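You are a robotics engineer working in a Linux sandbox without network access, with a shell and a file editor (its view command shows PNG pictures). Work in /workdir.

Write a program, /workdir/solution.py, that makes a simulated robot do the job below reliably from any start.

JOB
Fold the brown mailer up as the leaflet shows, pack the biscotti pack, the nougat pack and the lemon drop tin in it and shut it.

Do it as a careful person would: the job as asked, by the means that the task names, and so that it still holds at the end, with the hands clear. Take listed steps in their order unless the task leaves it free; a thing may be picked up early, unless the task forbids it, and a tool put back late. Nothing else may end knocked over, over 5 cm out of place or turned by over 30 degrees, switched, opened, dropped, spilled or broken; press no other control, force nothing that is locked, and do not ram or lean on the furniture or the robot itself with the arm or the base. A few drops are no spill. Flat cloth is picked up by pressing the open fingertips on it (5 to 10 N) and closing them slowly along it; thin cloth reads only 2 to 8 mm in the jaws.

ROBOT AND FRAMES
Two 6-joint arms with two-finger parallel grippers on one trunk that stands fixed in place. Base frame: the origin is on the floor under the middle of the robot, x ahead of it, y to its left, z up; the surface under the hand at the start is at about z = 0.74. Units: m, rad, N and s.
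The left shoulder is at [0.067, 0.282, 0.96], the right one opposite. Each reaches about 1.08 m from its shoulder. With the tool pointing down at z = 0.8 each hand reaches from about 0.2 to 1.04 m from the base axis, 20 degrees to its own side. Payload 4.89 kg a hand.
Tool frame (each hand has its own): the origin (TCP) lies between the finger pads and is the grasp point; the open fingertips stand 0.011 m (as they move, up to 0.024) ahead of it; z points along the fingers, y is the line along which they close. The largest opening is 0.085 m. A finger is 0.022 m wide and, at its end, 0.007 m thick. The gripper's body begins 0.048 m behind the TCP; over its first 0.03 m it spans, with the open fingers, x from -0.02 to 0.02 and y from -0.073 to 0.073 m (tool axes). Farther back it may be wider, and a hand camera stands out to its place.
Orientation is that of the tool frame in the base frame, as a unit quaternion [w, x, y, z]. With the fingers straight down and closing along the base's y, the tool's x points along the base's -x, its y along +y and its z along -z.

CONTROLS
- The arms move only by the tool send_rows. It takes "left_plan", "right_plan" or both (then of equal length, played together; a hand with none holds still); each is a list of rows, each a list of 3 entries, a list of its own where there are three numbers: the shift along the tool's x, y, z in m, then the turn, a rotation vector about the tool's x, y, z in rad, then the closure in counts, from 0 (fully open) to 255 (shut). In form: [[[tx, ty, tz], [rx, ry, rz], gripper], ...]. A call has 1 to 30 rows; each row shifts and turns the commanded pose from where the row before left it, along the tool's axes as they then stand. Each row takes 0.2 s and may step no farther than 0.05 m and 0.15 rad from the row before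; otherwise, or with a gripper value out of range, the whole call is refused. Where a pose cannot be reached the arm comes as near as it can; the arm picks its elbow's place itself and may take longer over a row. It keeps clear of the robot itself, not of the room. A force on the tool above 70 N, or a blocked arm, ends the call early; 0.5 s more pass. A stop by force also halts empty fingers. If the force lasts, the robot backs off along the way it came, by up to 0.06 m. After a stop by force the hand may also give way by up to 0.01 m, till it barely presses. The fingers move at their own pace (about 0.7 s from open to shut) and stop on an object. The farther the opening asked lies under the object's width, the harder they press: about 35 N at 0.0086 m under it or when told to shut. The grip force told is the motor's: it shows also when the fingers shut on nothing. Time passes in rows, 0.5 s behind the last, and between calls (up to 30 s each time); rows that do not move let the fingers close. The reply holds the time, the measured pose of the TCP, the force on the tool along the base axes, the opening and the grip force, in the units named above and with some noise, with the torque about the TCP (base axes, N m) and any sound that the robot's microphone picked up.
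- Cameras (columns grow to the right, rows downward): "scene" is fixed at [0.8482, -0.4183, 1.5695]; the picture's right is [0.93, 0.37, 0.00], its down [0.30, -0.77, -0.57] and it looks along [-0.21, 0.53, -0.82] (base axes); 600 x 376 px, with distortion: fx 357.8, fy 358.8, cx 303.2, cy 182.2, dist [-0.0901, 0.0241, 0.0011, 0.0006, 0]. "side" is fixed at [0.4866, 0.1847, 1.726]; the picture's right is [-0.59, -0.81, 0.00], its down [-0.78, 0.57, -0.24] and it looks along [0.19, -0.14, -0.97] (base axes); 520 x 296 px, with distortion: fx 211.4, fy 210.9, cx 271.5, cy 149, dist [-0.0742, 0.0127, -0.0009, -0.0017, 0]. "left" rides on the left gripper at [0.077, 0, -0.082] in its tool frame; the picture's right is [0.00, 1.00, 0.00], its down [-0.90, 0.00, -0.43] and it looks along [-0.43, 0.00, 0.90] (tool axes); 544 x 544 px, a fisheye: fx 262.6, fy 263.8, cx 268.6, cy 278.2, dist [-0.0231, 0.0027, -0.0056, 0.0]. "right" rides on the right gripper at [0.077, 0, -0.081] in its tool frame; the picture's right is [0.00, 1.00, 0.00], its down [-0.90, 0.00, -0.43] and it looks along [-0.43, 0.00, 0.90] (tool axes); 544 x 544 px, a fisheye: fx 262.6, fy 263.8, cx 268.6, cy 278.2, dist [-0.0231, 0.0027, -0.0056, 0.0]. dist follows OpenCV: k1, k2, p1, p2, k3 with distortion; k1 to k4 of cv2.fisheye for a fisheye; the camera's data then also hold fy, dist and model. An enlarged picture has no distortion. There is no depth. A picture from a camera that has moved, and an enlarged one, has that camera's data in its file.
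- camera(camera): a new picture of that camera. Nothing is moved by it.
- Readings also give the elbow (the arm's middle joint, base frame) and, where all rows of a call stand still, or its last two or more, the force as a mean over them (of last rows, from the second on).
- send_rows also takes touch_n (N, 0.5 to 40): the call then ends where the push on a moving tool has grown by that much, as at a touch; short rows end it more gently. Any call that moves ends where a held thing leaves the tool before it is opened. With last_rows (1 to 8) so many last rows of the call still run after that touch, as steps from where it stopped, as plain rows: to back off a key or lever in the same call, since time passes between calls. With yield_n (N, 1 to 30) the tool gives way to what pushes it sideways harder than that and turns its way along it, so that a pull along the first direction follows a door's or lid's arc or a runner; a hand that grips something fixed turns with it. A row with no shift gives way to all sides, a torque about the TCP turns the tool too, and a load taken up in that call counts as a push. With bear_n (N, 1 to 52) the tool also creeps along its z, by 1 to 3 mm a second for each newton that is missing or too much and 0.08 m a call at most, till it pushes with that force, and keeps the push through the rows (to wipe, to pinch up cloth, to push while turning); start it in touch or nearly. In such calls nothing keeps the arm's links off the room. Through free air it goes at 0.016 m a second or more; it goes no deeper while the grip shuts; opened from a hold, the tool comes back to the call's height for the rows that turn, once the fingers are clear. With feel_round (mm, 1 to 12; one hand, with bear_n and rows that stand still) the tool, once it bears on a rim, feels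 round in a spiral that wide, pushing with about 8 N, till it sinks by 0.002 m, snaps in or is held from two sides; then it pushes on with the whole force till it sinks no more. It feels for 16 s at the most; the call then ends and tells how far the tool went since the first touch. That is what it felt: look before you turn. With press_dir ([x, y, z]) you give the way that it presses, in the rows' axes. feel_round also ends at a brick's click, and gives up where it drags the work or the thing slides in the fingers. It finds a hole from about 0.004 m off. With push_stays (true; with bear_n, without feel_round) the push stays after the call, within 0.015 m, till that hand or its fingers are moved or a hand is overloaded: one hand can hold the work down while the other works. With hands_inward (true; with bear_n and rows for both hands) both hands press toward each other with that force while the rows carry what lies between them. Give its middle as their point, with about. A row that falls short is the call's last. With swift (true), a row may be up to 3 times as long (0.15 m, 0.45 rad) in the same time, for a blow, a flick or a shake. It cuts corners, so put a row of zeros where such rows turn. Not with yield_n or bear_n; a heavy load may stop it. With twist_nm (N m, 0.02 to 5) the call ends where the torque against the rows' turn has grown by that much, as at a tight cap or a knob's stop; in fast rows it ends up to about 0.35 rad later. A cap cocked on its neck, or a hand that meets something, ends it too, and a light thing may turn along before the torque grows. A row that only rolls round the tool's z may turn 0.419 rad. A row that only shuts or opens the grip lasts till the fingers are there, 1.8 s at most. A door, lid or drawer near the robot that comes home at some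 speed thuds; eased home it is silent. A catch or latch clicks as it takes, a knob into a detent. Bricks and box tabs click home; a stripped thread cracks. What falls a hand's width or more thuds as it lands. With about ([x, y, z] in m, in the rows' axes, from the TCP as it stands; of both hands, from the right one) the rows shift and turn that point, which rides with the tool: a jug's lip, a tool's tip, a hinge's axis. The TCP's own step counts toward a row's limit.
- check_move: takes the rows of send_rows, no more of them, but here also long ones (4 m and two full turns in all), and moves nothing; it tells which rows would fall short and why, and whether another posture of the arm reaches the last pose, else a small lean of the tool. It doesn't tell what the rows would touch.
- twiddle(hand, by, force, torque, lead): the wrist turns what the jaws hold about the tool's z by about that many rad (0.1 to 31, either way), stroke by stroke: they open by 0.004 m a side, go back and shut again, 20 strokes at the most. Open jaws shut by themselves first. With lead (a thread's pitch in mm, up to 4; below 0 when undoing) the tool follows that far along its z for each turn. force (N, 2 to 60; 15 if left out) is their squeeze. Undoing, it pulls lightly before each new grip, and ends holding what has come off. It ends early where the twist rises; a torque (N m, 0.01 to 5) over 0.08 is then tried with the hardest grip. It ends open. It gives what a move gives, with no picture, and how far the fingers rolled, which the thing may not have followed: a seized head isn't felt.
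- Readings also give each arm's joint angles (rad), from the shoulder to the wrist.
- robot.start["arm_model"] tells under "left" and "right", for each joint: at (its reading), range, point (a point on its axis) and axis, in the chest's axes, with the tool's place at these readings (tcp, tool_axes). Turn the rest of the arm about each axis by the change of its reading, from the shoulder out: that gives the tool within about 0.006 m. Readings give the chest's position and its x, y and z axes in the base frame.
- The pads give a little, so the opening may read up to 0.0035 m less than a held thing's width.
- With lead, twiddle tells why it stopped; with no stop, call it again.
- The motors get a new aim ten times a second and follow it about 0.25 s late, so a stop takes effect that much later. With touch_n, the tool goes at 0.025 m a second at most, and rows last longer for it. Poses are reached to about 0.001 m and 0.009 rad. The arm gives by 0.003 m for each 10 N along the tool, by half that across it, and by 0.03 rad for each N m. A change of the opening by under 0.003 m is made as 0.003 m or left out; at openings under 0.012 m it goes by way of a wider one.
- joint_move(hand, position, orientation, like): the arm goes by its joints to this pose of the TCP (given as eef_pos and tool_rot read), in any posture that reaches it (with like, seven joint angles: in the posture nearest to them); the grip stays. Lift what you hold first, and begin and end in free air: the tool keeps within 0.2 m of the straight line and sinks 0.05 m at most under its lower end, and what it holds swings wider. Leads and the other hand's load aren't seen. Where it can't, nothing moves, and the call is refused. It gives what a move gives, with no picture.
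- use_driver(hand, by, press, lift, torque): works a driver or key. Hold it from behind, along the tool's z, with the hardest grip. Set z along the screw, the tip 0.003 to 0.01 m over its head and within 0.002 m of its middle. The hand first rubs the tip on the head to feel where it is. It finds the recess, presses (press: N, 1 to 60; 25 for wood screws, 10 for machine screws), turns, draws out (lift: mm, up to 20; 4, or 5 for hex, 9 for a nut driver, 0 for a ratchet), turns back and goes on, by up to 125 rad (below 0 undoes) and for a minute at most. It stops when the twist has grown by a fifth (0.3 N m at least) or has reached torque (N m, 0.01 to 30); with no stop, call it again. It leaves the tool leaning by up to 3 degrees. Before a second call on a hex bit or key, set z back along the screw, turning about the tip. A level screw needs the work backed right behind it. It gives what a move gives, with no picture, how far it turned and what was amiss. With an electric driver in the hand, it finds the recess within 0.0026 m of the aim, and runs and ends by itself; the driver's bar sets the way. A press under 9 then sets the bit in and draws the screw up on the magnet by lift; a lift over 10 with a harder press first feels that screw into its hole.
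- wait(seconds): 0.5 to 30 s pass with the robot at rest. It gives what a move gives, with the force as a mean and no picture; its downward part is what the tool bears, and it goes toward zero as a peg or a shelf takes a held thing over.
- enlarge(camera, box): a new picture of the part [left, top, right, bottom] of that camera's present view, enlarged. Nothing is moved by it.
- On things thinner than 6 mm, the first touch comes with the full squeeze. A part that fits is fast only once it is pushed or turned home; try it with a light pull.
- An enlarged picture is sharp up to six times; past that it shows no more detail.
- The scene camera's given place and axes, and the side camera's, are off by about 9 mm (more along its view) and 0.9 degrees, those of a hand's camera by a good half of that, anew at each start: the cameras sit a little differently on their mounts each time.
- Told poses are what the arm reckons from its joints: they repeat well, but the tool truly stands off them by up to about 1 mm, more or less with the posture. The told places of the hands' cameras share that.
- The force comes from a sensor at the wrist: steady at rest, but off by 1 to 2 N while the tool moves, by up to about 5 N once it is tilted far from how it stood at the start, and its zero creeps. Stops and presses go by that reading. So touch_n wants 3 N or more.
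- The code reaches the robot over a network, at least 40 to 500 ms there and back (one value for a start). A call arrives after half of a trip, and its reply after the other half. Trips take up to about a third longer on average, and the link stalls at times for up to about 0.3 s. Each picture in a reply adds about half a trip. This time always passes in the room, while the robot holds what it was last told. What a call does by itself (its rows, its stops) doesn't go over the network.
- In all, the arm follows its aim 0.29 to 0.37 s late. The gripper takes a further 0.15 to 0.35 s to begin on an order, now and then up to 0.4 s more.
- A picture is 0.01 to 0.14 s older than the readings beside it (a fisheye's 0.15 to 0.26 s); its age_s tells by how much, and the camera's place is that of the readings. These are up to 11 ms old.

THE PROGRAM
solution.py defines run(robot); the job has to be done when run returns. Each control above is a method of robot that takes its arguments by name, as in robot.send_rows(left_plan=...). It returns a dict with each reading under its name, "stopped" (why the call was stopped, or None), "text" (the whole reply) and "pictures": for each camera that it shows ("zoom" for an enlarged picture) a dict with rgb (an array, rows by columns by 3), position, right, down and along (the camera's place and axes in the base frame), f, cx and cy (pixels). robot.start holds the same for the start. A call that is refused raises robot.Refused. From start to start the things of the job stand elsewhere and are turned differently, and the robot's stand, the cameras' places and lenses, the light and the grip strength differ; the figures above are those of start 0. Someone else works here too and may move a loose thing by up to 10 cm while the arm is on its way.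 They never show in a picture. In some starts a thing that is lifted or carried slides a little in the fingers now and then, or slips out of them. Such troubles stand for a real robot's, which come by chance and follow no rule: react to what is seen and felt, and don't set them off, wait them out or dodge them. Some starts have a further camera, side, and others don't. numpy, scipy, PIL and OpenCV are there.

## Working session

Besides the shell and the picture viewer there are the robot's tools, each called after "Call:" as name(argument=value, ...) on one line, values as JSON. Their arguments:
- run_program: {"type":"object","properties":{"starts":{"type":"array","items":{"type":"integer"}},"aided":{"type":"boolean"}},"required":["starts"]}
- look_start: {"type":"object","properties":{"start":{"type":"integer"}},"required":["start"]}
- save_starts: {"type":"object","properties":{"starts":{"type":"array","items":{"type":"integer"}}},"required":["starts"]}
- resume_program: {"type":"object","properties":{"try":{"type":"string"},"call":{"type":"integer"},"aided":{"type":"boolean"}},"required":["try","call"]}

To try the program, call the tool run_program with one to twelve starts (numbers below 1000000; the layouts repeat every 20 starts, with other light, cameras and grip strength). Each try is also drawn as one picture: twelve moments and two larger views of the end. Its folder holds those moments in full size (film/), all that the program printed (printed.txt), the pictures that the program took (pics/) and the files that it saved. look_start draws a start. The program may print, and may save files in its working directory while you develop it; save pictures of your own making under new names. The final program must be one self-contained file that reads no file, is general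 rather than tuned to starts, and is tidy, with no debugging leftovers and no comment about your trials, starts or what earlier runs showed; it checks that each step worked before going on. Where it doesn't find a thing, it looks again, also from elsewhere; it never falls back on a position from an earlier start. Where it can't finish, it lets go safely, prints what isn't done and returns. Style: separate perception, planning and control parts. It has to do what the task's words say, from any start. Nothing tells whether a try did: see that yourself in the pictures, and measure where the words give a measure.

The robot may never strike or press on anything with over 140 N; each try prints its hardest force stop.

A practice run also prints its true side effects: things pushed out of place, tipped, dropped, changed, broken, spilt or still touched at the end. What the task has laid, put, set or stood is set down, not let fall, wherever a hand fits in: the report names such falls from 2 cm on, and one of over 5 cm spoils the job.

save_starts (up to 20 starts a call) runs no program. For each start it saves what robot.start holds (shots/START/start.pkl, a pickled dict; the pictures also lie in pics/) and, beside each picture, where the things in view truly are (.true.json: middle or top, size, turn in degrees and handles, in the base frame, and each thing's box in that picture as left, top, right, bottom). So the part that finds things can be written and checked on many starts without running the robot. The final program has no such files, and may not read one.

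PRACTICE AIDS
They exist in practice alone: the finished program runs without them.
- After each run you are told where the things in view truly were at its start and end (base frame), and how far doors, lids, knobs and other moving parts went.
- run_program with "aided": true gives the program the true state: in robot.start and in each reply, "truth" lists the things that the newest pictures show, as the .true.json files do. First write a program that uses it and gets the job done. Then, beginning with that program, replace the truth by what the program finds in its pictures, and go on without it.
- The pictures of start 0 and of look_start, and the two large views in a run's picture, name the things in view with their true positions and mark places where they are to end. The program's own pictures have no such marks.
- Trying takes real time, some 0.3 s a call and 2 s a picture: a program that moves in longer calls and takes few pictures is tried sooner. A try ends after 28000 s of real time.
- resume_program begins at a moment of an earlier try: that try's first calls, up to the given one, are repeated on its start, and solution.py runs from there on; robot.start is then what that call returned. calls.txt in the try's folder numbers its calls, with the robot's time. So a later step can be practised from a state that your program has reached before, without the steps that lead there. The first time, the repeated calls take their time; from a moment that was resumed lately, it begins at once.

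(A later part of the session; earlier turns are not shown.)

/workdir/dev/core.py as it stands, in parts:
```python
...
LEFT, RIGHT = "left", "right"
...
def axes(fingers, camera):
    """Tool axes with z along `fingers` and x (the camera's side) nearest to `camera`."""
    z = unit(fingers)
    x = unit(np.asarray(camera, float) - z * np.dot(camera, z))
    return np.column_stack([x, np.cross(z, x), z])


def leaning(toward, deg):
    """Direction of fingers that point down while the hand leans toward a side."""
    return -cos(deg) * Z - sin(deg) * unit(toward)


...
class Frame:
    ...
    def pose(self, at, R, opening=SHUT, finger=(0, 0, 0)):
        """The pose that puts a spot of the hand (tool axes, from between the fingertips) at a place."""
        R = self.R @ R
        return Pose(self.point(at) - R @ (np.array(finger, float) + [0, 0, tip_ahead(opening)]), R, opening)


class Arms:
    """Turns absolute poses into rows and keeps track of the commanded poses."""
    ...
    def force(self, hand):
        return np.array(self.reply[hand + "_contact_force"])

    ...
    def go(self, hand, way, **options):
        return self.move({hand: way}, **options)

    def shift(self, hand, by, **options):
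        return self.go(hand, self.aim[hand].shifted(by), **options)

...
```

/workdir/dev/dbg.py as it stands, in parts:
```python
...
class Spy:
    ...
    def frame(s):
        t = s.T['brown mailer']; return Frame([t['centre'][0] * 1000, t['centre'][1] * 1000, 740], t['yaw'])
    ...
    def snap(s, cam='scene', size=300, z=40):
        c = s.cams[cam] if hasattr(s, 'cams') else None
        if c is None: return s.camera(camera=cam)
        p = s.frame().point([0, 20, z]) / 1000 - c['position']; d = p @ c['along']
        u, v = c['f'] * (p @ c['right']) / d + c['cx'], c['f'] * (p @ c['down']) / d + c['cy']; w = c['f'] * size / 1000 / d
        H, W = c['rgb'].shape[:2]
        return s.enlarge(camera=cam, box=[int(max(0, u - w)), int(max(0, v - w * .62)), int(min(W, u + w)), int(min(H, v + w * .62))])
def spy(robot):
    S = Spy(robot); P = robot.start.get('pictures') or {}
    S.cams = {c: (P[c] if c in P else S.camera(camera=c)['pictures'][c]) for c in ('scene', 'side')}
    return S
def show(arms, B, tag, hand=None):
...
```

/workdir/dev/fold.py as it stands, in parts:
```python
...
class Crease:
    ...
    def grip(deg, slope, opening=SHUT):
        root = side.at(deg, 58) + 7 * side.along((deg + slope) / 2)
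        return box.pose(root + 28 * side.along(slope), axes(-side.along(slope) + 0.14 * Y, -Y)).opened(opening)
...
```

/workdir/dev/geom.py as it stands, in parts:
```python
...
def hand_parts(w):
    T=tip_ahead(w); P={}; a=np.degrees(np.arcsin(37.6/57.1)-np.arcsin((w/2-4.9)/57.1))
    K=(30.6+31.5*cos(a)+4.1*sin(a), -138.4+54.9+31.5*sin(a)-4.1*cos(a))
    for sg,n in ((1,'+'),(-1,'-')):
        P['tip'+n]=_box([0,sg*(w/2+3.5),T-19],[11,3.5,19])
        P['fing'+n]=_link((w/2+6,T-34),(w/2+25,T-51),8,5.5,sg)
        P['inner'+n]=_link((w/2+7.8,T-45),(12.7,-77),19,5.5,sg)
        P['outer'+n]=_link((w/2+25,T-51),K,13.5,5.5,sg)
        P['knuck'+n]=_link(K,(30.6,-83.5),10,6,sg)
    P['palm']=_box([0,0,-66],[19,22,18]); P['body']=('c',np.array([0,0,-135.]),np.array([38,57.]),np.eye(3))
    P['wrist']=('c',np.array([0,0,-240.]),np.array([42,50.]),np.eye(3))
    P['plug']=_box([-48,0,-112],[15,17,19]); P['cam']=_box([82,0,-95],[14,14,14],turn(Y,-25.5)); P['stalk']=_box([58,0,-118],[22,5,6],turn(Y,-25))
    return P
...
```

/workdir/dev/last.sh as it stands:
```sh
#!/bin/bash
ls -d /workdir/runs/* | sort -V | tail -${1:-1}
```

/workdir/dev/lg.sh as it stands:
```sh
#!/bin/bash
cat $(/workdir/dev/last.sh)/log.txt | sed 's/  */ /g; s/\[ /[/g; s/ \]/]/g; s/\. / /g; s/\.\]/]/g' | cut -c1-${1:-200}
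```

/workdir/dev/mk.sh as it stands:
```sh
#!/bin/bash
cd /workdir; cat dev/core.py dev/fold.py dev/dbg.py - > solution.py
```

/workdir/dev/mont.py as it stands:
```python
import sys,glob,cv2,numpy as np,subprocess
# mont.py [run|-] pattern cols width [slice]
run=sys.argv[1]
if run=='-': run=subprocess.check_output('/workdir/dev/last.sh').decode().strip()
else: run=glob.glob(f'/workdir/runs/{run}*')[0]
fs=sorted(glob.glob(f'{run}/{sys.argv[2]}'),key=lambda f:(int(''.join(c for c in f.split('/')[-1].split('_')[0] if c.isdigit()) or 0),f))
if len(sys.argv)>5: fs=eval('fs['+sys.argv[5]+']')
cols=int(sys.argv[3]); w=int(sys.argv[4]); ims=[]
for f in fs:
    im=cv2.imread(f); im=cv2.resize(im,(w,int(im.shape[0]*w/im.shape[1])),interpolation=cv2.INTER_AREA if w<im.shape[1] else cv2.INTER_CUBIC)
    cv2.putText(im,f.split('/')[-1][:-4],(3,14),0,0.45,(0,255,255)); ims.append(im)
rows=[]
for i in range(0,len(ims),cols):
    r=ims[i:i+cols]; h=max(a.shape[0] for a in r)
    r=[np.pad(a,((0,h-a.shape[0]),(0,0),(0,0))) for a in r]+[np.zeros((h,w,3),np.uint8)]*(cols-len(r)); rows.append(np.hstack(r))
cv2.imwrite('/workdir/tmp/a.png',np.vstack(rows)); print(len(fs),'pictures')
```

Call:
resume_program(try="runs/024_start18", call=129, aided=true)

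```text
start 18: the program ran to its end; ended at 281 s after 22 calls; force stops 0; side effects: treat box lid is still touched; treat box flap is still touched; picture: runs/026_start18/film.png
truly, at the start (base frame, m): brown mailer middle [0.635, -0.072, 0.741], turned -94.0 degrees; biscotti pack middle [0.548, 0.277, 0.751], turned -170.0 degrees; brown mailer inside top [0.639, -0.072, 0.743], turned -94.0 degrees; nougat pack middle [0.763, 0.211, 0.749], turned 21.0 degrees; lemon drop tin middle [0.506, -0.341, 0.75], turned -153.0 degrees; brown mailer left inner wall middle [0.648, 0.119, 0.741], turned to 0.0 degrees (shut 90.0, open 0.0); brown mailer left wall top middle [0.646, 0.088, 0.741], turned to 0.0 degrees (shut 90.0, open 0.0); brown mailer right front ear middle [0.545, -0.185, 0.741], turned to -0.0 degrees (shut 90.0, open 0.0); brown mailer left front ear middle [0.561, 0.052, 0.741], turned to -0.0 degrees (shut 90.0, open 0.0); brown mailer left outer wall middle [0.643, 0.055, 0.741], turned to -0.0 degrees (shut 90.0, open 0.0); brown mailer right outer wall middle [0.626, -0.199, 0.741], turned to -0.0 degrees (shut 90.0, open 0.0); brown mailer right wall top middle [0.624, -0.231, 0.741], turned to 0.0 degrees (shut 90.0, open 0.0); brown mailer front wall middle [0.552, -0.066, 0.741], turned to 0.0 degrees (shut 90.0, open 0.0); brown mailer right inner wall middle [0.622, -0.263, 0.741], turned to 0.0 degrees (shut 90.0, open 0.0); brown mailer left back ear middle [0.724, 0.041, 0.741], turned to 0.0 degrees (shut 90.0, open 0.0); brown mailer right back ear middle [0.708, -0.196, 0.741], turned to 0.0 degrees (shut 90.0, open 0.0)
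truly, at the end (base frame, m): brown mailer middle [0.574, -0.062, 0.742], turned -88.0 degrees; biscotti pack middle [0.548, 0.277, 0.751], turned -170.0 degrees; brown mailer inside top [0.578, -0.062, 0.743], turned -88.0 degrees; nougat pack middle [0.763, 0.211, 0.749], turned 21.0 degrees; lemon drop tin middle [0.506, -0.341, 0.75], turned -153.0 degrees; brown mailer right lid wing middle [0.632, -0.167, 0.853], turned to 0.0 degrees (shut 90.0, open 0.0); brown mailer left lid wing middle [0.624, 0.049, 0.852], turned to 0.0 degrees (shut 90.0, open 0.0); brown mailer right inner wall middle [0.578, -0.172, 0.807], turned to 71.3 degrees (shut 90.0, open 0.0); brown mailer tuck flap middle [0.628, -0.059, 0.93], turned to -0.4 degrees (shut 90.0, open 0.0); brown mailer lid middle [0.628, -0.059, 0.852], turned to 0.8 degrees (shut 90.0, open 0.0); brown mailer right wall top middle [0.579, -0.197, 0.791], turned to 31.4 degrees (shut 90.0, open 0.0); brown mailer right back ear middle [0.608, -0.157, 0.77], turned to 86.0 degrees (shut 90.0, open 0.0); brown mailer right front ear middle [0.542, -0.162, 0.773], turned to 79.1 degrees (shut 90.0, open 0.0); brown mailer right outer wall middle [0.578, -0.178, 0.765], turned to 51.0 degrees (shut 90.0, open 0.0); brown mailer left back ear middle [0.602, 0.043, 0.769], turned to 69.0 degrees (shut 90.0, open 0.0); brown mailer back wall middle [0.628, -0.06, 0.771], turned to 89.4 degrees (shut 90.0, open 0.0)
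truly, parts that move: brown mailer left inner wall turns from 90 (shut) to 0 (open) degrees: 0 at the start, 0 to 0 on the way, -0 at the end; brown mailer left wall top turns from 90 (shut) to 0 (open) degrees: 0 at the start, 0 to 0 on the way, 0 at the end; brown mailer right front ear turns from 90 (shut) to 0 (open) degrees: -0 at the start, -1.3 to 145.6 on the way, 79.1 at the end; brown mailer left front ear turns from 90 (shut) to 0 (open) degrees: -0 at the start, -1.3 to 141.9 on the way, 72.5 at the end; brown mailer left outer wall turns from 90 (shut) to 0 (open) degrees: -0 at the start, -0 to 0.2 on the way, 0.2 at the end; brown mailer right outer wall turns from 90 (shut) to 0 (open) degrees: -0 at the start, -0 to 90.5 on the way, 51 at the end; brown mailer right wall top turns from 90 (shut) to 0 (open) degrees: 0 at the start, 0 to 63.2 on the way, 31.4 at the end; brown mailer front wall turns from 90 (shut) to 0 (open) degrees: 0 at the start, 0 to 90.1 on the way, 80.8 at the end
```

```bash
cd /workdir; dev/lg.sh
```

```text
 4 up R[149.3 0.1 96] w80 F[0.6 -0.9 -0.8] LF[-0.2 -0.7 4.7] box[-0 -1] 0 | b=86 LbE=69 lid=4 RbE=89 RfE=89 Rin=6 Rout=88 Rtop=4
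 5 B R[111.2 1.1 53.7] w83 F[-2.3 -0 5.9] LF[-0.7 -0.6 3.9] box[-1 -1] 0 | b=86 f=75 lid=4 RbE=89 RfE=93 Rin=56 Rout=89 Rtop=63
 6 C48 50 R[95.3 2.6 48.9] w52 F[-0.3 -0.6 1.5] LF[2.4 -0.3 3.8] box[1 -0] 1 | b=87 f=75 lid=3 RbE=89 RfE=89 Rin=73 Rout=87 Rtop=58
 7 C44 38 R[88.7 5.7 44.2] w38 F[-1.8 -2.1 0.6] LF[1.5 -0.6 4.4] box[1 1] 1 | b=87 f=75 lid=3 RbE=89 RfE=89 Rin=76 Rout=88 Rtop=57
 8 C30 32 R[85.6 14.5 31.2] w33 F[-0.6 -3 2] LF[1.6 -0.1 3.7] box[1 1] 1 | b=87 f=75 lid=3 RbE=89 RfE=89 Rin=96 Rout=89 Rtop=52
 9 C26 23 R[88.1 22.4 30.3] w26 F[-2.1 -8.1 10] LF[0.7 0.7 3.9] box[1 5] 1 | b=90 f=76 RbE=89 RfE=89 Rin=107 Rout=89 Rtop=48
 11 z22 w18 R[90.2 22.9 28.3] w21 F[-2.2 -8.8 14.2] LF[1.1 0.8 3.3] box[0 5] 1 | b=90 f=76 RbE=90 RfE=89 Rin=114 Rout=90 Rtop=49
 12 z19 w18 R[90.5 23.6 25.5] w21 F[-2.4 -5.4 13.8] LF[1.1 0.7 3.6] box[0 5] 1 | b=90 f=77 RbE=90 RfE=89 Rin=113 Rout=90 Rtop=51
 13 z16 w18 R[91 24.2 21.4] w20 F[-1.2 -4.1 12.6] LF[0.7 0.4 3.3] box[0 5] 1 | b=90 f=78 RbE=90 RfE=89 Rin=114 Rout=90 Rtop=53
 14 z14 w18 R[91.1 24.4 20.3] w20 F[1.2 -3.5 15.1] LF[0.8 0.7 3.5] box[0 5] 1 | b=90 f=78 RbE=90 RfE=89 Rin=114 Rout=90 Rtop=54
 15 z14 w15 R[92.3 24.5 17.2] w16 F[-2.3 -3.8 8] LF[1 0.5 3.6] box[0 5] 1 | b=90 f=79 RbE=90 RfE=90 Rin=115 Rout=90 Rtop=56
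 16 z14 w12 R[95.2 24.8 15.7] w10 F[1.4 -2.8 5.8] LF[1.1 0.6 3.8] box[0 5] 1 | b=90 f=80 RbE=90 RfE=90 Rin=123 Rout=90 Rtop=55
 17 z14 w9 R[94.8 24.5 15.4] w11 F[1 -4.9 3.3] LF[0.6 0.6 3.9] box[0 5] 1 | b=90 f=80 RbE=90 RfE=90 Rin=120 Rout=90 Rtop=57
 18 z14 w6 R[95.3 24.6 15.3] w10 F[2.2 -4.8 3.4] LF[0.3 0.4 3.5] box[0 5] 1 | b=90 f=81 RbE=90 RfE=90 Rin=121 Rout=90 Rtop=59
 20 open R[95.3 23.9 16.1] w24 F[-0.6 -2.3 0] LF[0.1 0.4 3.9] box[0 5] 1 | b=90 f=81 RbE=90 RfE=90 Rin=117 Rout=90 Rtop=54
 21 free R[94.5 24.7 113.2] w24 F[0.1 -1.8 -2] LF[0.9 -0.2 4.6] box[1 3] 0 | b=89 LbE=69 RbE=86 RfE=79 Rin=71 Rout=51 Rtop=31
```

```bash
cd /workdir; python3 dev/mont.py - 'pics/*zoom.png' 2 800 -3:
```

```text
3 pictures
```

View /workdir/tmp/a.png

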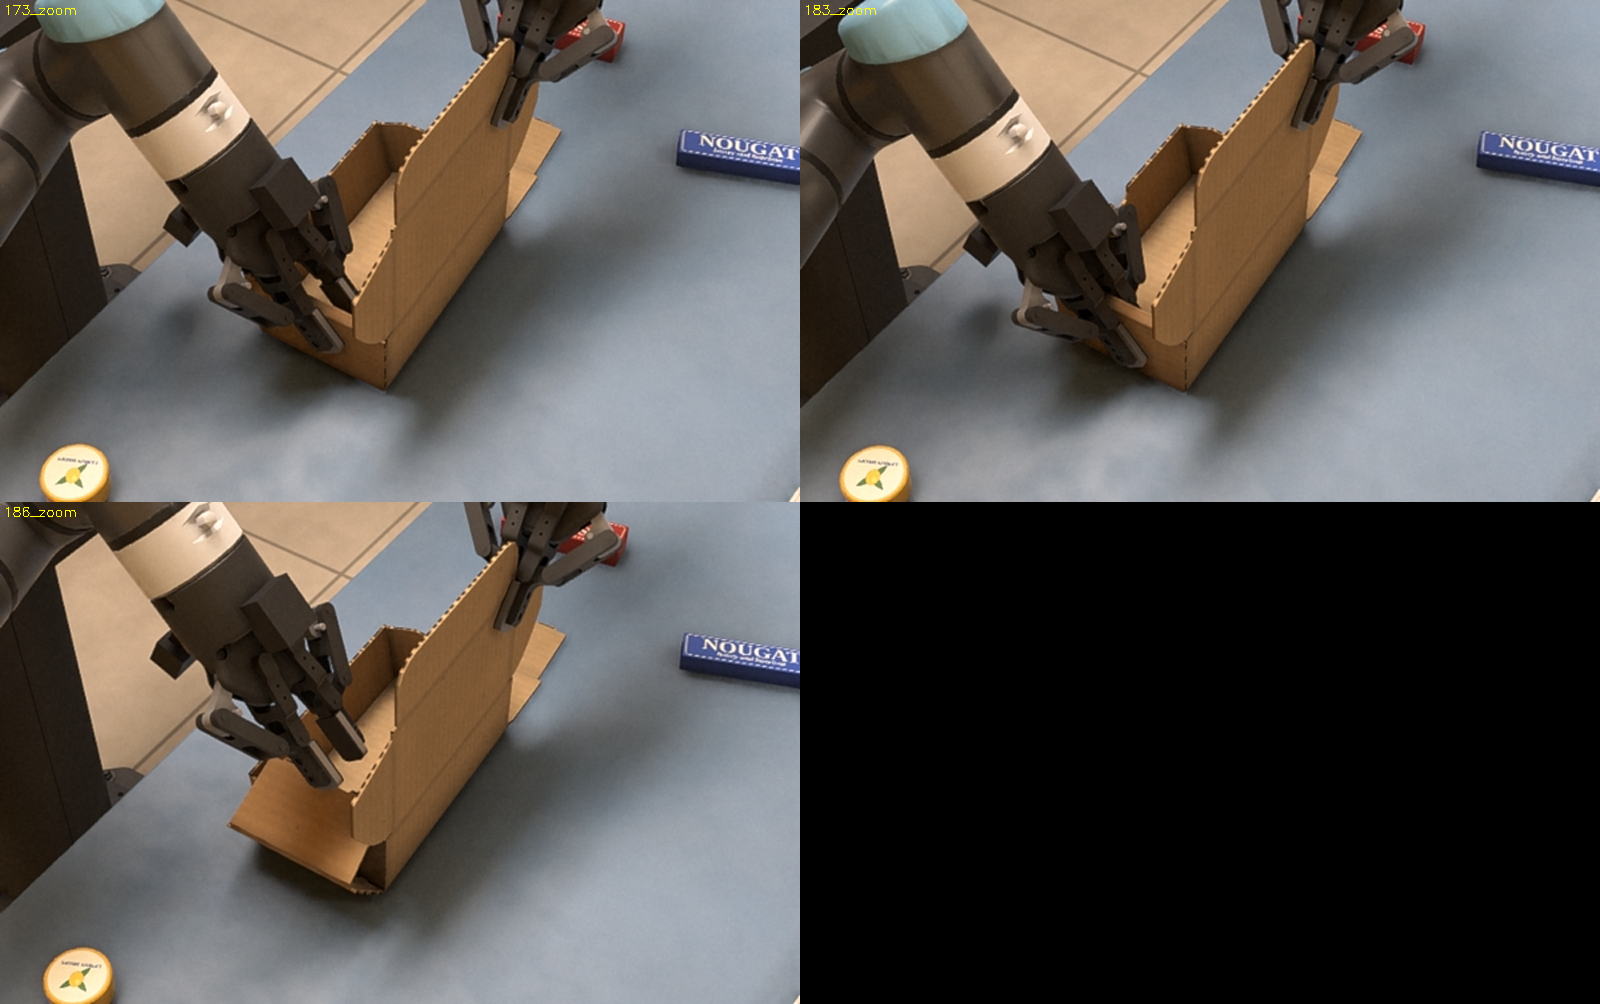

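```bash
cd /workdir
sed -i "s/P\['palm'\]=_box(\[0,0,-66\],\[19,22,18\])/P['palm']=_box([0,0,-74],[20,22,11])/" dev/geom.py
dev/mk.sh <<'E'
def run(robot):
    S = spy(robot); arms = A = Arms(S); box = B = S.frame(); A.aim[LEFT].opening = 0; hand = RIGHT; A.aim[RIGHT].opening = 32; s = 1
    def at(x, z, w, lean=50, y=35):
        return box.pose([s * x, y, z], axes(leaning(-Y, lean), -Y), w)
    A.go(hand, [at(92, 36, 22, 35, 20), at(94.7, 36, 13, 42, 28), at(94.7, 36, 13)], step=4); show(A, B, 'ready', hand)
    for z in (30, 26, 23, 20, 18, 16, 14, 12):
        arms.go(hand, at(94.7, z, 13), step=1); show(arms, box, f'z{z}', hand)
        if A.force(hand)[2] > 22: break
    S.snap()
    for w in (10, 7, 12, 16):
        arms.go(hand, at(94.7, z, w), step=1); show(arms, box, f'w{w}', hand)
    arms.grip(hand, 24); show(arms, box, 'open', hand); arms.shift(hand, 100 * Z); show(arms, box, 'free', hand)
    S.snap()
E
```

```text
(no output)
```

Call:
resume_program(try="runs/026_start18", call=137, aided=true)

```text
start 18: the program ran to its end; ended at 281 s after 14 calls; force stops 0; side effects: treat box lid is still touched; treat box flap is still touched; picture: runs/027_start18/film.png
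truly, at the start (base frame, m): brown mailer middle [0.635, -0.072, 0.741], turned -94.0 degrees; biscotti pack middle [0.548, 0.277, 0.751], turned -170.0 degrees; brown mailer inside top [0.639, -0.072, 0.743], turned -94.0 degrees; nougat pack middle [0.763, 0.211, 0.749], turned 21.0 degrees; lemon drop tin middle [0.506, -0.341, 0.75], turned -153.0 degrees; brown mailer left inner wall middle [0.648, 0.119, 0.741], turned to 0.0 degrees (shut 90.0, open 0.0); brown mailer left wall top middle [0.646, 0.088, 0.741], turned to 0.0 degrees (shut 90.0, open 0.0); brown mailer right front ear middle [0.545, -0.185, 0.741], turned to -0.0 degrees (shut 90.0, open 0.0); brown mailer left front ear middle [0.561, 0.052, 0.741], turned to -0.0 degrees (shut 90.0, open 0.0); brown mailer left outer wall middle [0.643, 0.055, 0.741], turned to -0.0 degrees (shut 90.0, open 0.0); brown mailer right outer wall middle [0.626, -0.199, 0.741], turned to -0.0 degrees (shut 90.0, open 0.0); brown mailer right wall top middle [0.624, -0.231, 0.741], turned to 0.0 degrees (shut 90.0, open 0.0); brown mailer front wall middle [0.552, -0.066, 0.741], turned to 0.0 degrees (shut 90.0, open 0.0); brown mailer right inner wall middle [0.622, -0.263, 0.741], turned to 0.0 degrees (shut 90.0, open 0.0); brown mailer left back ear middle [0.724, 0.041, 0.741], turned to 0.0 degrees (shut 90.0, open 0.0); brown mailer right back ear middle [0.708, -0.196, 0.741], turned to 0.0 degrees (shut 90.0, open 0.0)
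truly, at the end (base frame, m): brown mailer middle [0.576, -0.061, 0.742], turned -88.0 degrees; biscotti pack middle [0.548, 0.277, 0.751], turned -170.0 degrees; brown mailer inside top [0.58, -0.061, 0.743], turned -88.0 degrees; nougat pack middle [0.763, 0.211, 0.749], turned 21.0 degrees; lemon drop tin middle [0.506, -0.341, 0.75], turned -153.0 degrees; brown mailer right lid wing middle [0.632, -0.167, 0.853], turned to -0.2 degrees (shut 90.0, open 0.0); brown mailer left lid wing middle [0.624, 0.049, 0.852], turned to 0.0 degrees (shut 90.0, open 0.0); brown mailer right inner wall middle [0.58, -0.171, 0.806], turned to 71.8 degrees (shut 90.0, open 0.0); brown mailer tuck flap middle [0.628, -0.059, 0.93], turned to -0.9 degrees (shut 90.0, open 0.0); brown mailer lid middle [0.628, -0.059, 0.852], turned to -0.4 degrees (shut 90.0, open 0.0); brown mailer right wall top middle [0.581, -0.196, 0.791], turned to 31.4 degrees (shut 90.0, open 0.0); brown mailer right back ear middle [0.609, -0.156, 0.769], turned to 87.1 degrees (shut 90.0, open 0.0); brown mailer right front ear middle [0.544, -0.162, 0.773], turned to 79.2 degrees (shut 90.0, open 0.0); brown mailer right outer wall middle [0.58, -0.178, 0.765], turned to 51.0 degrees (shut 90.0, open 0.0); brown mailer left back ear middle [0.603, 0.043, 0.769], turned to 69.0 degrees (shut 90.0, open 0.0); brown mailer back wall middle [0.629, -0.059, 0.771], turned to 90.8 degrees (shut 90.0, open 0.0)
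truly, parts that move: brown mailer left inner wall turns from 90 (shut) to 0 (open) degrees: 0 at the start, 0 to 0 on the way, 0 at the end; brown mailer left wall top turns from 90 (shut) to 0 (open) degrees: 0 at the start, 0 to 0 on the way, 0 at the end; brown mailer right front ear turns from 90 (shut) to 0 (open) degrees: -0 at the start, -0 to 93.1 on the way, 79.2 at the end; brown mailer left front ear turns from 90 (shut) to 0 (open) degrees: -0 at the start, -0 to 72.5 on the way, 72.5 at the end; brown mailer left outer wall turns from 90 (shut) to 0 (open) degrees: -0 at the start, -0 to -0 on the way, -0 at the end; brown mailer right outer wall turns from 90 (shut) to 0 (open) degrees: -0 at the start, -0 to 90.4 on the way, 51 at the end; brown mailer right wall top turns from 90 (shut) to 0 (open) degrees: 0 at the start, 0 to 63.2 on the way, 31.4 at the end; brown mailer front wall turns from 90 (shut) to 0 (open) degrees: 0 at the start, 0 to 80.8 on the way, 80.8 at the end
```

```bash
cd /workdir; dev/lg.sh
```

```text
 3 ready R[93.2 32.4 35.6] w19 F[-3.9 -9.4 2.5] LF[3.4 4.6 2.7] box[3 15] 3 | b=92 f=76 RbE=90 RfE=89 Rin=115 RlidW=-4 Rout=90 Rtop=48 tuck=-2
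 4 z30 R[93.7 32.9 34.6] w18 F[-1.2 -7.6 13.5] LF[4.2 4.7 2.1] box[3 15] 3 | b=92 f=77 lid=2 RbE=90 RfE=89 Rin=116 RlidW=-4 Rout=90 Rtop=50 tuck=-2
 5 z26 R[94.4 33 33.2] w17 F[2.9 -9 19.6] LF[4.1 4.9 1.8] box[3 15] 3 | b=92 f=78 lid=2 RbE=90 RfE=89 Rin=116 RlidW=-4 Rout=90 Rtop=53 tuck=-2
 6 z23 R[94.7 33.5 30.8] w16 F[2.7 -4.8 22.6] LF[4.1 4.2 2.1] box[3 15] 3 | b=92 f=78 lid=2 RbE=90 RfE=90 Rin=116 Rout=90 Rtop=55 tuck=-2
 8 w10 R[96.2 33.6 30.3] w13 F[4 -4.3 20] LF[3.9 4.5 2.2] box[3 15] 3 | b=92 f=79 lid=2 RbE=90 RfE=90 Rin=121 Rout=90 Rtop=54 tuck=-2
 9 w7 R[95.6 33.4 26.3] w11 F[3.6 -5.2 10.8] LF[1.1 4.9 1.8] box[2 15] 3 | b=92 f=80 RbE=90 RfE=90 Rin=122 Rout=90 Rtop=55 tuck=-2
 10 w12 R[95.2 31.3 26.4] w12 F[-2.9 -4.7 -1] LF[2.2 1.8 2.9] box[0 8] 0 | b=92 f=80 RbE=90 RfE=90 Rin=121 Rout=90 Rtop=56 tuck=-2
 11 w16 R[95.2 32.9 25.3] w17 F[1.2 -8.6 8] LF[0.3 2.4 2.2] box[-1 9] 1 | b=92 f=81 RbE=90 RfE=90 Rin=118 Rout=90 Rtop=57 tuck=-2
 12 open R[95.7 31.8 26.2] w24 F[-1 -3.5 -1] LF[1.2 1.1 3.7] box[-1 6] 0 | b=92 f=81 RbE=90 RfE=90 Rin=116 Rout=90 Rtop=55 tuck=-2
 13 free R[95 34.1 121.4] w24 F[0.2 -2.6 -2.2] LF[1.2 0 3.9] box[-1 4] -1 | b=91 LbE=69 RbE=87 RfE=79 Rin=72 Rout=51 Rtop=31
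```

```bash
cd /workdir; ls runs/015_start18; for r in 015 019; do f=$(ls runs/${r}_start18/*.py | head -1); sed -n '/^def run/,$p' $f; cat runs/${r}_start18/log.txt | sed 's/  */ /g' | cut -c1-150; done
```

```text
calls.txt
film
film.png
log.txt
pics
printed.txt
solution.py
def run(robot):
    S = spy(robot); A = Arms(S); B = S.frame()
    hold(A, RIGHT, B, (160, 0), axes(-Z, X), 14, OPEN); show(A, B, 'held', RIGHT)
    rel = (B.local(A.aim[RIGHT].p), B.R.T @ A.aim[RIGHT].R)
    F = Frame(B.origin + [-55, 0, 0], -90)
    A.bear(RIGHT, F.point(rel[0]) - A.aim[RIGHT].p, -Z, 14, 8); show(A, F, 'drag', RIGHT)
    let_go(A, RIGHT); B = S.frame(); S.snap('side')
    hold(A, LEFT, B, (-5, 12), axes(leaning([-1, 0.6, 0], 42), [-1, -1, 0]), 38); show(A, B, 'held', LEFT)
    front = Crease([25, -HALF_Y, CARD / 2], -Y)
    prise(A, RIGHT, B, front, WALL, 15, X, (10, 22, 35, 48), 50)
    show(A, B, 'free', RIGHT); B = S.frame()
    s = cradle(B, front, WALL, 19, 58, X, 36)
    A.arrive(RIGHT, [s.shifted(B.R @ [0, -25, 50]), s.shifted(B.R @ [0, -25, 0])]); show(A, B, 'before', RIGHT)
    A.go(RIGHT, [cradle(B, front, WALL, d, 58, X, 36) for d in (19, 30, 40, 50, 58)], step=6); show(A, B, 'cradled', RIGHT)
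    A.go(RIGHT, pinch(B, front, 58, 36, X), step=3); A.grip(RIGHT, 0); show(A, B, 'pinched', RIGHT); S.snap()
    let_go(A, LEFT); A.go(LEFT, B.pose([-200, 0, 200], axes(-Z, -Y)))
    def swing(a, b):
        A.go(RIGHT, [pinch(B, front, d, 36, X) for d in np.linspace(a, b, int(abs(b - a) / 7) + 2)[1:]]); show(A, B, f'to{b}', RIGHT)
    def rest(d):
        A.grip(RIGHT, 45); S.wait(seconds=1); show(A, B, 'rest', RIGHT); A.grip(RIGHT, 0)
    swing(58, 135); S.snap(); swing(135, 72); rest(72)
    for k in range(3): swing(72, 135); swing(135, 72)
    rest(72)
    swing(72, 135); S.wait(seconds=20); swing(135, 72); rest(72)
 3 held R[160.1 0.6 2.4] w86 F[ 0.9 -3.8 14.5] LF[-0.1 -0. 0.2] box[0. 0.] 0 | 
 4 drag R[159.8 4. 2. ] w87 F[ 0.2 5.4 11.7] LF[0. 0. 0.1] box[ 0. 25.] -5 | 
 10 held L[ 2.3 16.3 6. ] w0 F[ -2.5 -11.2 39.1] RF[-0.2 0.5 0. ] box[0. 0.] 0 | 
 12 table R[ 25.1 -92.6 2.6] w50 F[-0.7 -0.4 0.1] LF[ -2.5 -10.8 39.1] box[0. 0.] 0 | 
 14 edge R[ 25.7 -82.2 2.6] w52 F[ 0.3 -12.4 0.2] LF[-3.4 -3.9 36.9] box[-0. 3.] 1 | 
 15 lift10 R[ 25.9 -81. 10.6] w52 F[ 1.7 -12.5 -1.6] LF[-2.7 -2.2 36.5] box[-0. 3.] 1 | f=8
 16 lift22 R[ 26. -76.4 22. ] w53 F[ 1.5 -13.5 -1.1] LF[-3.3 -0.4 35.7] box[-0. 4.] 1 | f=20
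 17 lift35 R[ 26. -69.2 35.7] w53 F[ 1.8 -14.3 3.2] LF[-2.9 1. 37.5] box[-0. 4.] 1 | f=35
 18 lift48 R[ 25.8 -59.2 46.3] w53 F[ 2.5 -12.4 7. ] LF[-2.8 1.1 37.6] box[-0. 4.] 1 | f=50
 19 free R[ 25.4 -75.7 65.8] w50 F[-0.3 -0.2 -0.6] LF[-2.9 0.3 38. ] box[-0. 4.] 1 | f=20
 20 before R[ 24.7 -111.8 16.5] w36 F[ 0.1 -1.7 -0.3] LF[-2.6 0.2 38.5] box[0. 0.] 0 | f=20
 21 cradled R[ 25. -63.8 46.9] w37 F[-0.2 -5.6 -2.7] LF[-2.7 0.1 38. ] box[0. 0.] 0 | f=56
 23 pinched R[ 25.3 -76. 38.4] w3 F[ 2.7 -14.9 15.5] LF[-2.3 1.8 36.9] box[0. 0.] 0 | f=59
 28 to135 R[ 25.7 -25.2 31.4] w3 F[ 0.6 6.1 10.4] LF[ 0. -0.1 -0.4] box[ 0. -1.] 0 | f=135
 30 to72 R[ 25.1 -64.9 41.3] w3 F[ 1.6 -6.5 14.6] LF[-0. 0.2 -0.4] box[-0. 2.] 0 | f=72
 32 rest R[ 24.5 -66.2 43.5] w45 F[ 0. -0.6 0. ] LF[ 0. -0.2 -0.4] box[-0. 3.] 0 | f=69
 34 to135 R[ 25.8 -26.8 31. ] w3 F[ 1. 6.2 12.1] LF[ 0.2 0.1 -0.3] box[ 0. -3.] 0 | f=135
 35 to72 R[ 24.8 -66.6 41.2] w3 F[ 2.1 -5.8 15.1] LF[-0. 0.1 -0.2] box[0. 0.] 0 | f=72
 36 to135 R[ 25.2 -26.5 30.4] w3 F[ 0. 7. 11.3] LF[-0.1 0.2 -0.2] box[ 0. -3.] 0 | f=136
 37 to72 R[ 24.7 -66.3 41.1] w3 F[ 2.5 -7.1 17.3] LF[ 0.1 -0.1 0. ] box[0. 0.] 0 | f=72
 38 to135 R[ 25.3 -26.4 30.1] w3 F[-0.8 6.7 12.6] LF[ 0.1 -0.1 0.1] box[ 0. -2.] 0 | f=136 LfE=-2 RfE=-2
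 39 to72 R[ 24.9 -66.6 40.6] w3 F[ 2.9 -6.6 16.4] LF[ 0.1 -0.2 0.2] box[0. 0.] 0 | f=72
 41 rest R[ 24.9 -67.6 43. ] w45 F[-0.4 -1.2 -0.4] LF[0.1 0.1 0.3] box[0. 0.] 0 | f=72
 43 to135 R[ 25.4 -26.6 29.5] w3 F[ 0.4 6.3 13.1] LF[-0.1 0.1 0. ] box[ 0. -2.] 0 | f=136 LfE=-2 RfE=-2
 45 to72 R[ 24.8 -66.2 40.3] w3 F[ 2.4 -6.3 17.7] LF[-0.2 0.1 0.2] box[0. 0.] 0 | f=73
 47 rest R[ 24.6 -66.7 42.6] w45 F[-0.5 -0.6 0. ] LF[-0.3 -0.1 0. ] box[0. 0.] 0 | f=72
def run(robot):
    S = spy(robot); A = Arms(S); B = S.frame(); A.aim[RIGHT].opening = 0
    A.grip(RIGHT, 30); F = Frame([575, -60, 740], -90); B = S.frame()
    A.go(RIGHT, front_grip(B, RIGHT, 80, 25, 30), step=5); A.grip(RIGHT, 0)
    A.go(RIGHT, front_grip(F, RIGHT, 90), step=10); show(A, F, 'carried', RIGHT); B = F
    g = A.aim[RIGHT]
    low = under_lid(B, LEFT, 7.5, 72, 169)
    A.move({RIGHT: [g.shifted(B.R @ [0, 5, 55]), g.shifted(B.R @ [0, 19, 110])], LEFT: low.shifted(B.R @ [-40, 0, 70])}, step=20)
    A.arrive(LEFT, low.shifted(B.R @ [-40, 0, 0])); show(A, B, 'before', LEFT)
    A.go(LEFT, low, step=10); show(A, B, 'under', LEFT); S.snap()
    A.go(RIGHT, [g.shifted(B.R @ [0, 5, 55]), g], step=15); show(A, B, 'down', LEFT)
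    A.go(RIGHT, front_grip(B, RIGHT, 86), step=10); A.grip(RIGHT, 30); A.shift(RIGHT, 60 * Z); show(A, B, 'released', LEFT)
    hold(A, RIGHT, B, (0, -10), axes(leaning([1, -0.6, 0], 20), [0, -1, 0]), 30); show(A, B, 'held', RIGHT); S.snap()
    for a, b in ((7.5, 15), (15, 30), (30, 60), (60, 90)):
        A.go(LEFT, [under_lid(B, LEFT, d, np.interp(d, [7.5, 90], [72, 62]), np.interp(d, [7.5, 90], [169, 148])) for d in steps(a, b, 5)]); show(A, B, f'to{b}', LEFT)
    S.snap()
    A.shift(LEFT, B.R @ [0, 41, 0], step=15); A.grip(LEFT, 0); show(A, B, f'pinch', LEFT)
    let_go(A, RIGHT); A.go(RIGHT, B.pose([250, -50, 200], axes(-Z, -Y))); show(A, B, f'alone', LEFT)
    g = A.aim[LEFT]
    for a, b in ((0, 30), (30, 45), (45, 55)):
        A.go(LEFT, [swung(B, BACK, g, d) for d in steps(a, b, 6)]); show(A, B, f'to{b + 90}', LEFT)
    S.snap()
    A.go(LEFT, [swung(B, BACK, g, d) for d in steps(55, -3, 6)]); A.grip(LEFT, 50); A.shift(LEFT, -70 * A.aim[LEFT].R[:, 2]); show(A, B, f'free', LEFT)
    S.snap()
 6 carried R[ 26. -53.3 30.4] w3 F[0.3 1. 2.6] LF[-0.2 0. 0.1] box[0. 1.] 0 | f=89
 8 before L[-82.3 215.4 35.9] w85 F[-0. -0.9 0.4] RF[-0.3 0.2 -1. ] box[-1. 16.] 0 tilt20 | f=70
 9 under L[-43.1 216.1 37.2] w85 F[-2.2 0.2 -0.4] RF[ 1.2 -1.2 -0.4] box[ 1. 16.] -1 tilt20 | f=70
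 11 down L[-42.3 215.9 36.8] w85 F[-0.6 -1.2 -0.3] RF[-0.2 0.4 1. ] box[0. 1.] -1 tilt3 | f=92
 14 released L[-42.3 216.1 36.9] w85 F[-0.1 -0.5 0. ] RF[-0.3 0.1 -0.5] box[0. 0.] -1 tilt3 | f=81
 17 held R[-4.3 1.1 4.1] w0 F[ 2.2 -6. 28.8] LF[-0.7 -0.3 -0.1] box[ 1. -0.] -1 | b=4 f=81 lid=3
 19 to15 L[-43. 204.4 57.1] w85 F[-1.5 0.2 -1.1] RF[ 2.2 -6.1 28.6] box[ 1. -0.] -1 | b=9 f=81 lid=6
 20 to30 L[-47.6 177.5 93. ] w85 F[-4.8 2.5 -0.4] RF[ 2.1 -5. 27.9] box[ 1. -0.] -1 | b=20 f=81 lid=12
 21 to60 L[-54.6 102.8 143.4] w85 F[-2.1 1.1 -0.3] RF[ 4.3 -5.3 31.3] box[1. 1.] -1 | b=52 f=81 lid=12
 22 to90 L[-61.4 13.1 151.1] w85 F[-0.3 0.7 1. ] RF[ 4.1 -5. 30.6] box[1. 1.] -1 | b=85 f=81 lid=9
 25 pinch L[-52.4 54.4 141.7] w4 F[-0.2 1.9 1.4] RF[ 4.1 -5.1 31. ] box[1. 1.] -1 | b=89 f=81 lid=2
 28 alone L[-52.5 54.3 141.4] w3 F[0.5 0.5 3.3] RF[-0.5 -0.4 -0.3] box[ 3. -6.] 0 | b=84 f=81 lid=6
 29 to120 L[-52.9 -16.1 126.4] w3 F[-1.8 -3.2 9.1] RF[-0.7 -0.4 -0.2] box[ 2. -5.] 0 | b=112 f=81 lid=8
 30 to135 L[-52. -44.8 102.3] w3 F[-1.5 -2.6 5.5] RF[-0.7 -0.4 -0.2] box[ 2. -0.] 0 | b=132 f=81 lid=3
 31 to145 L[-52.4 -59.9 85.4] w3 F[-1.8 -1.5 8. ] RF[-0.8 -0.3 0. ] box[ 2. -0.] 0 | b=138 f=81 LbE=-3 lid=9
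 35 free L[-104.2 63.6 192. ] w50 F[-0.1 -0.5 -0.5] RF[-1. 0.2 -0.3] box[ 1. -1.] 2 | b=69
```

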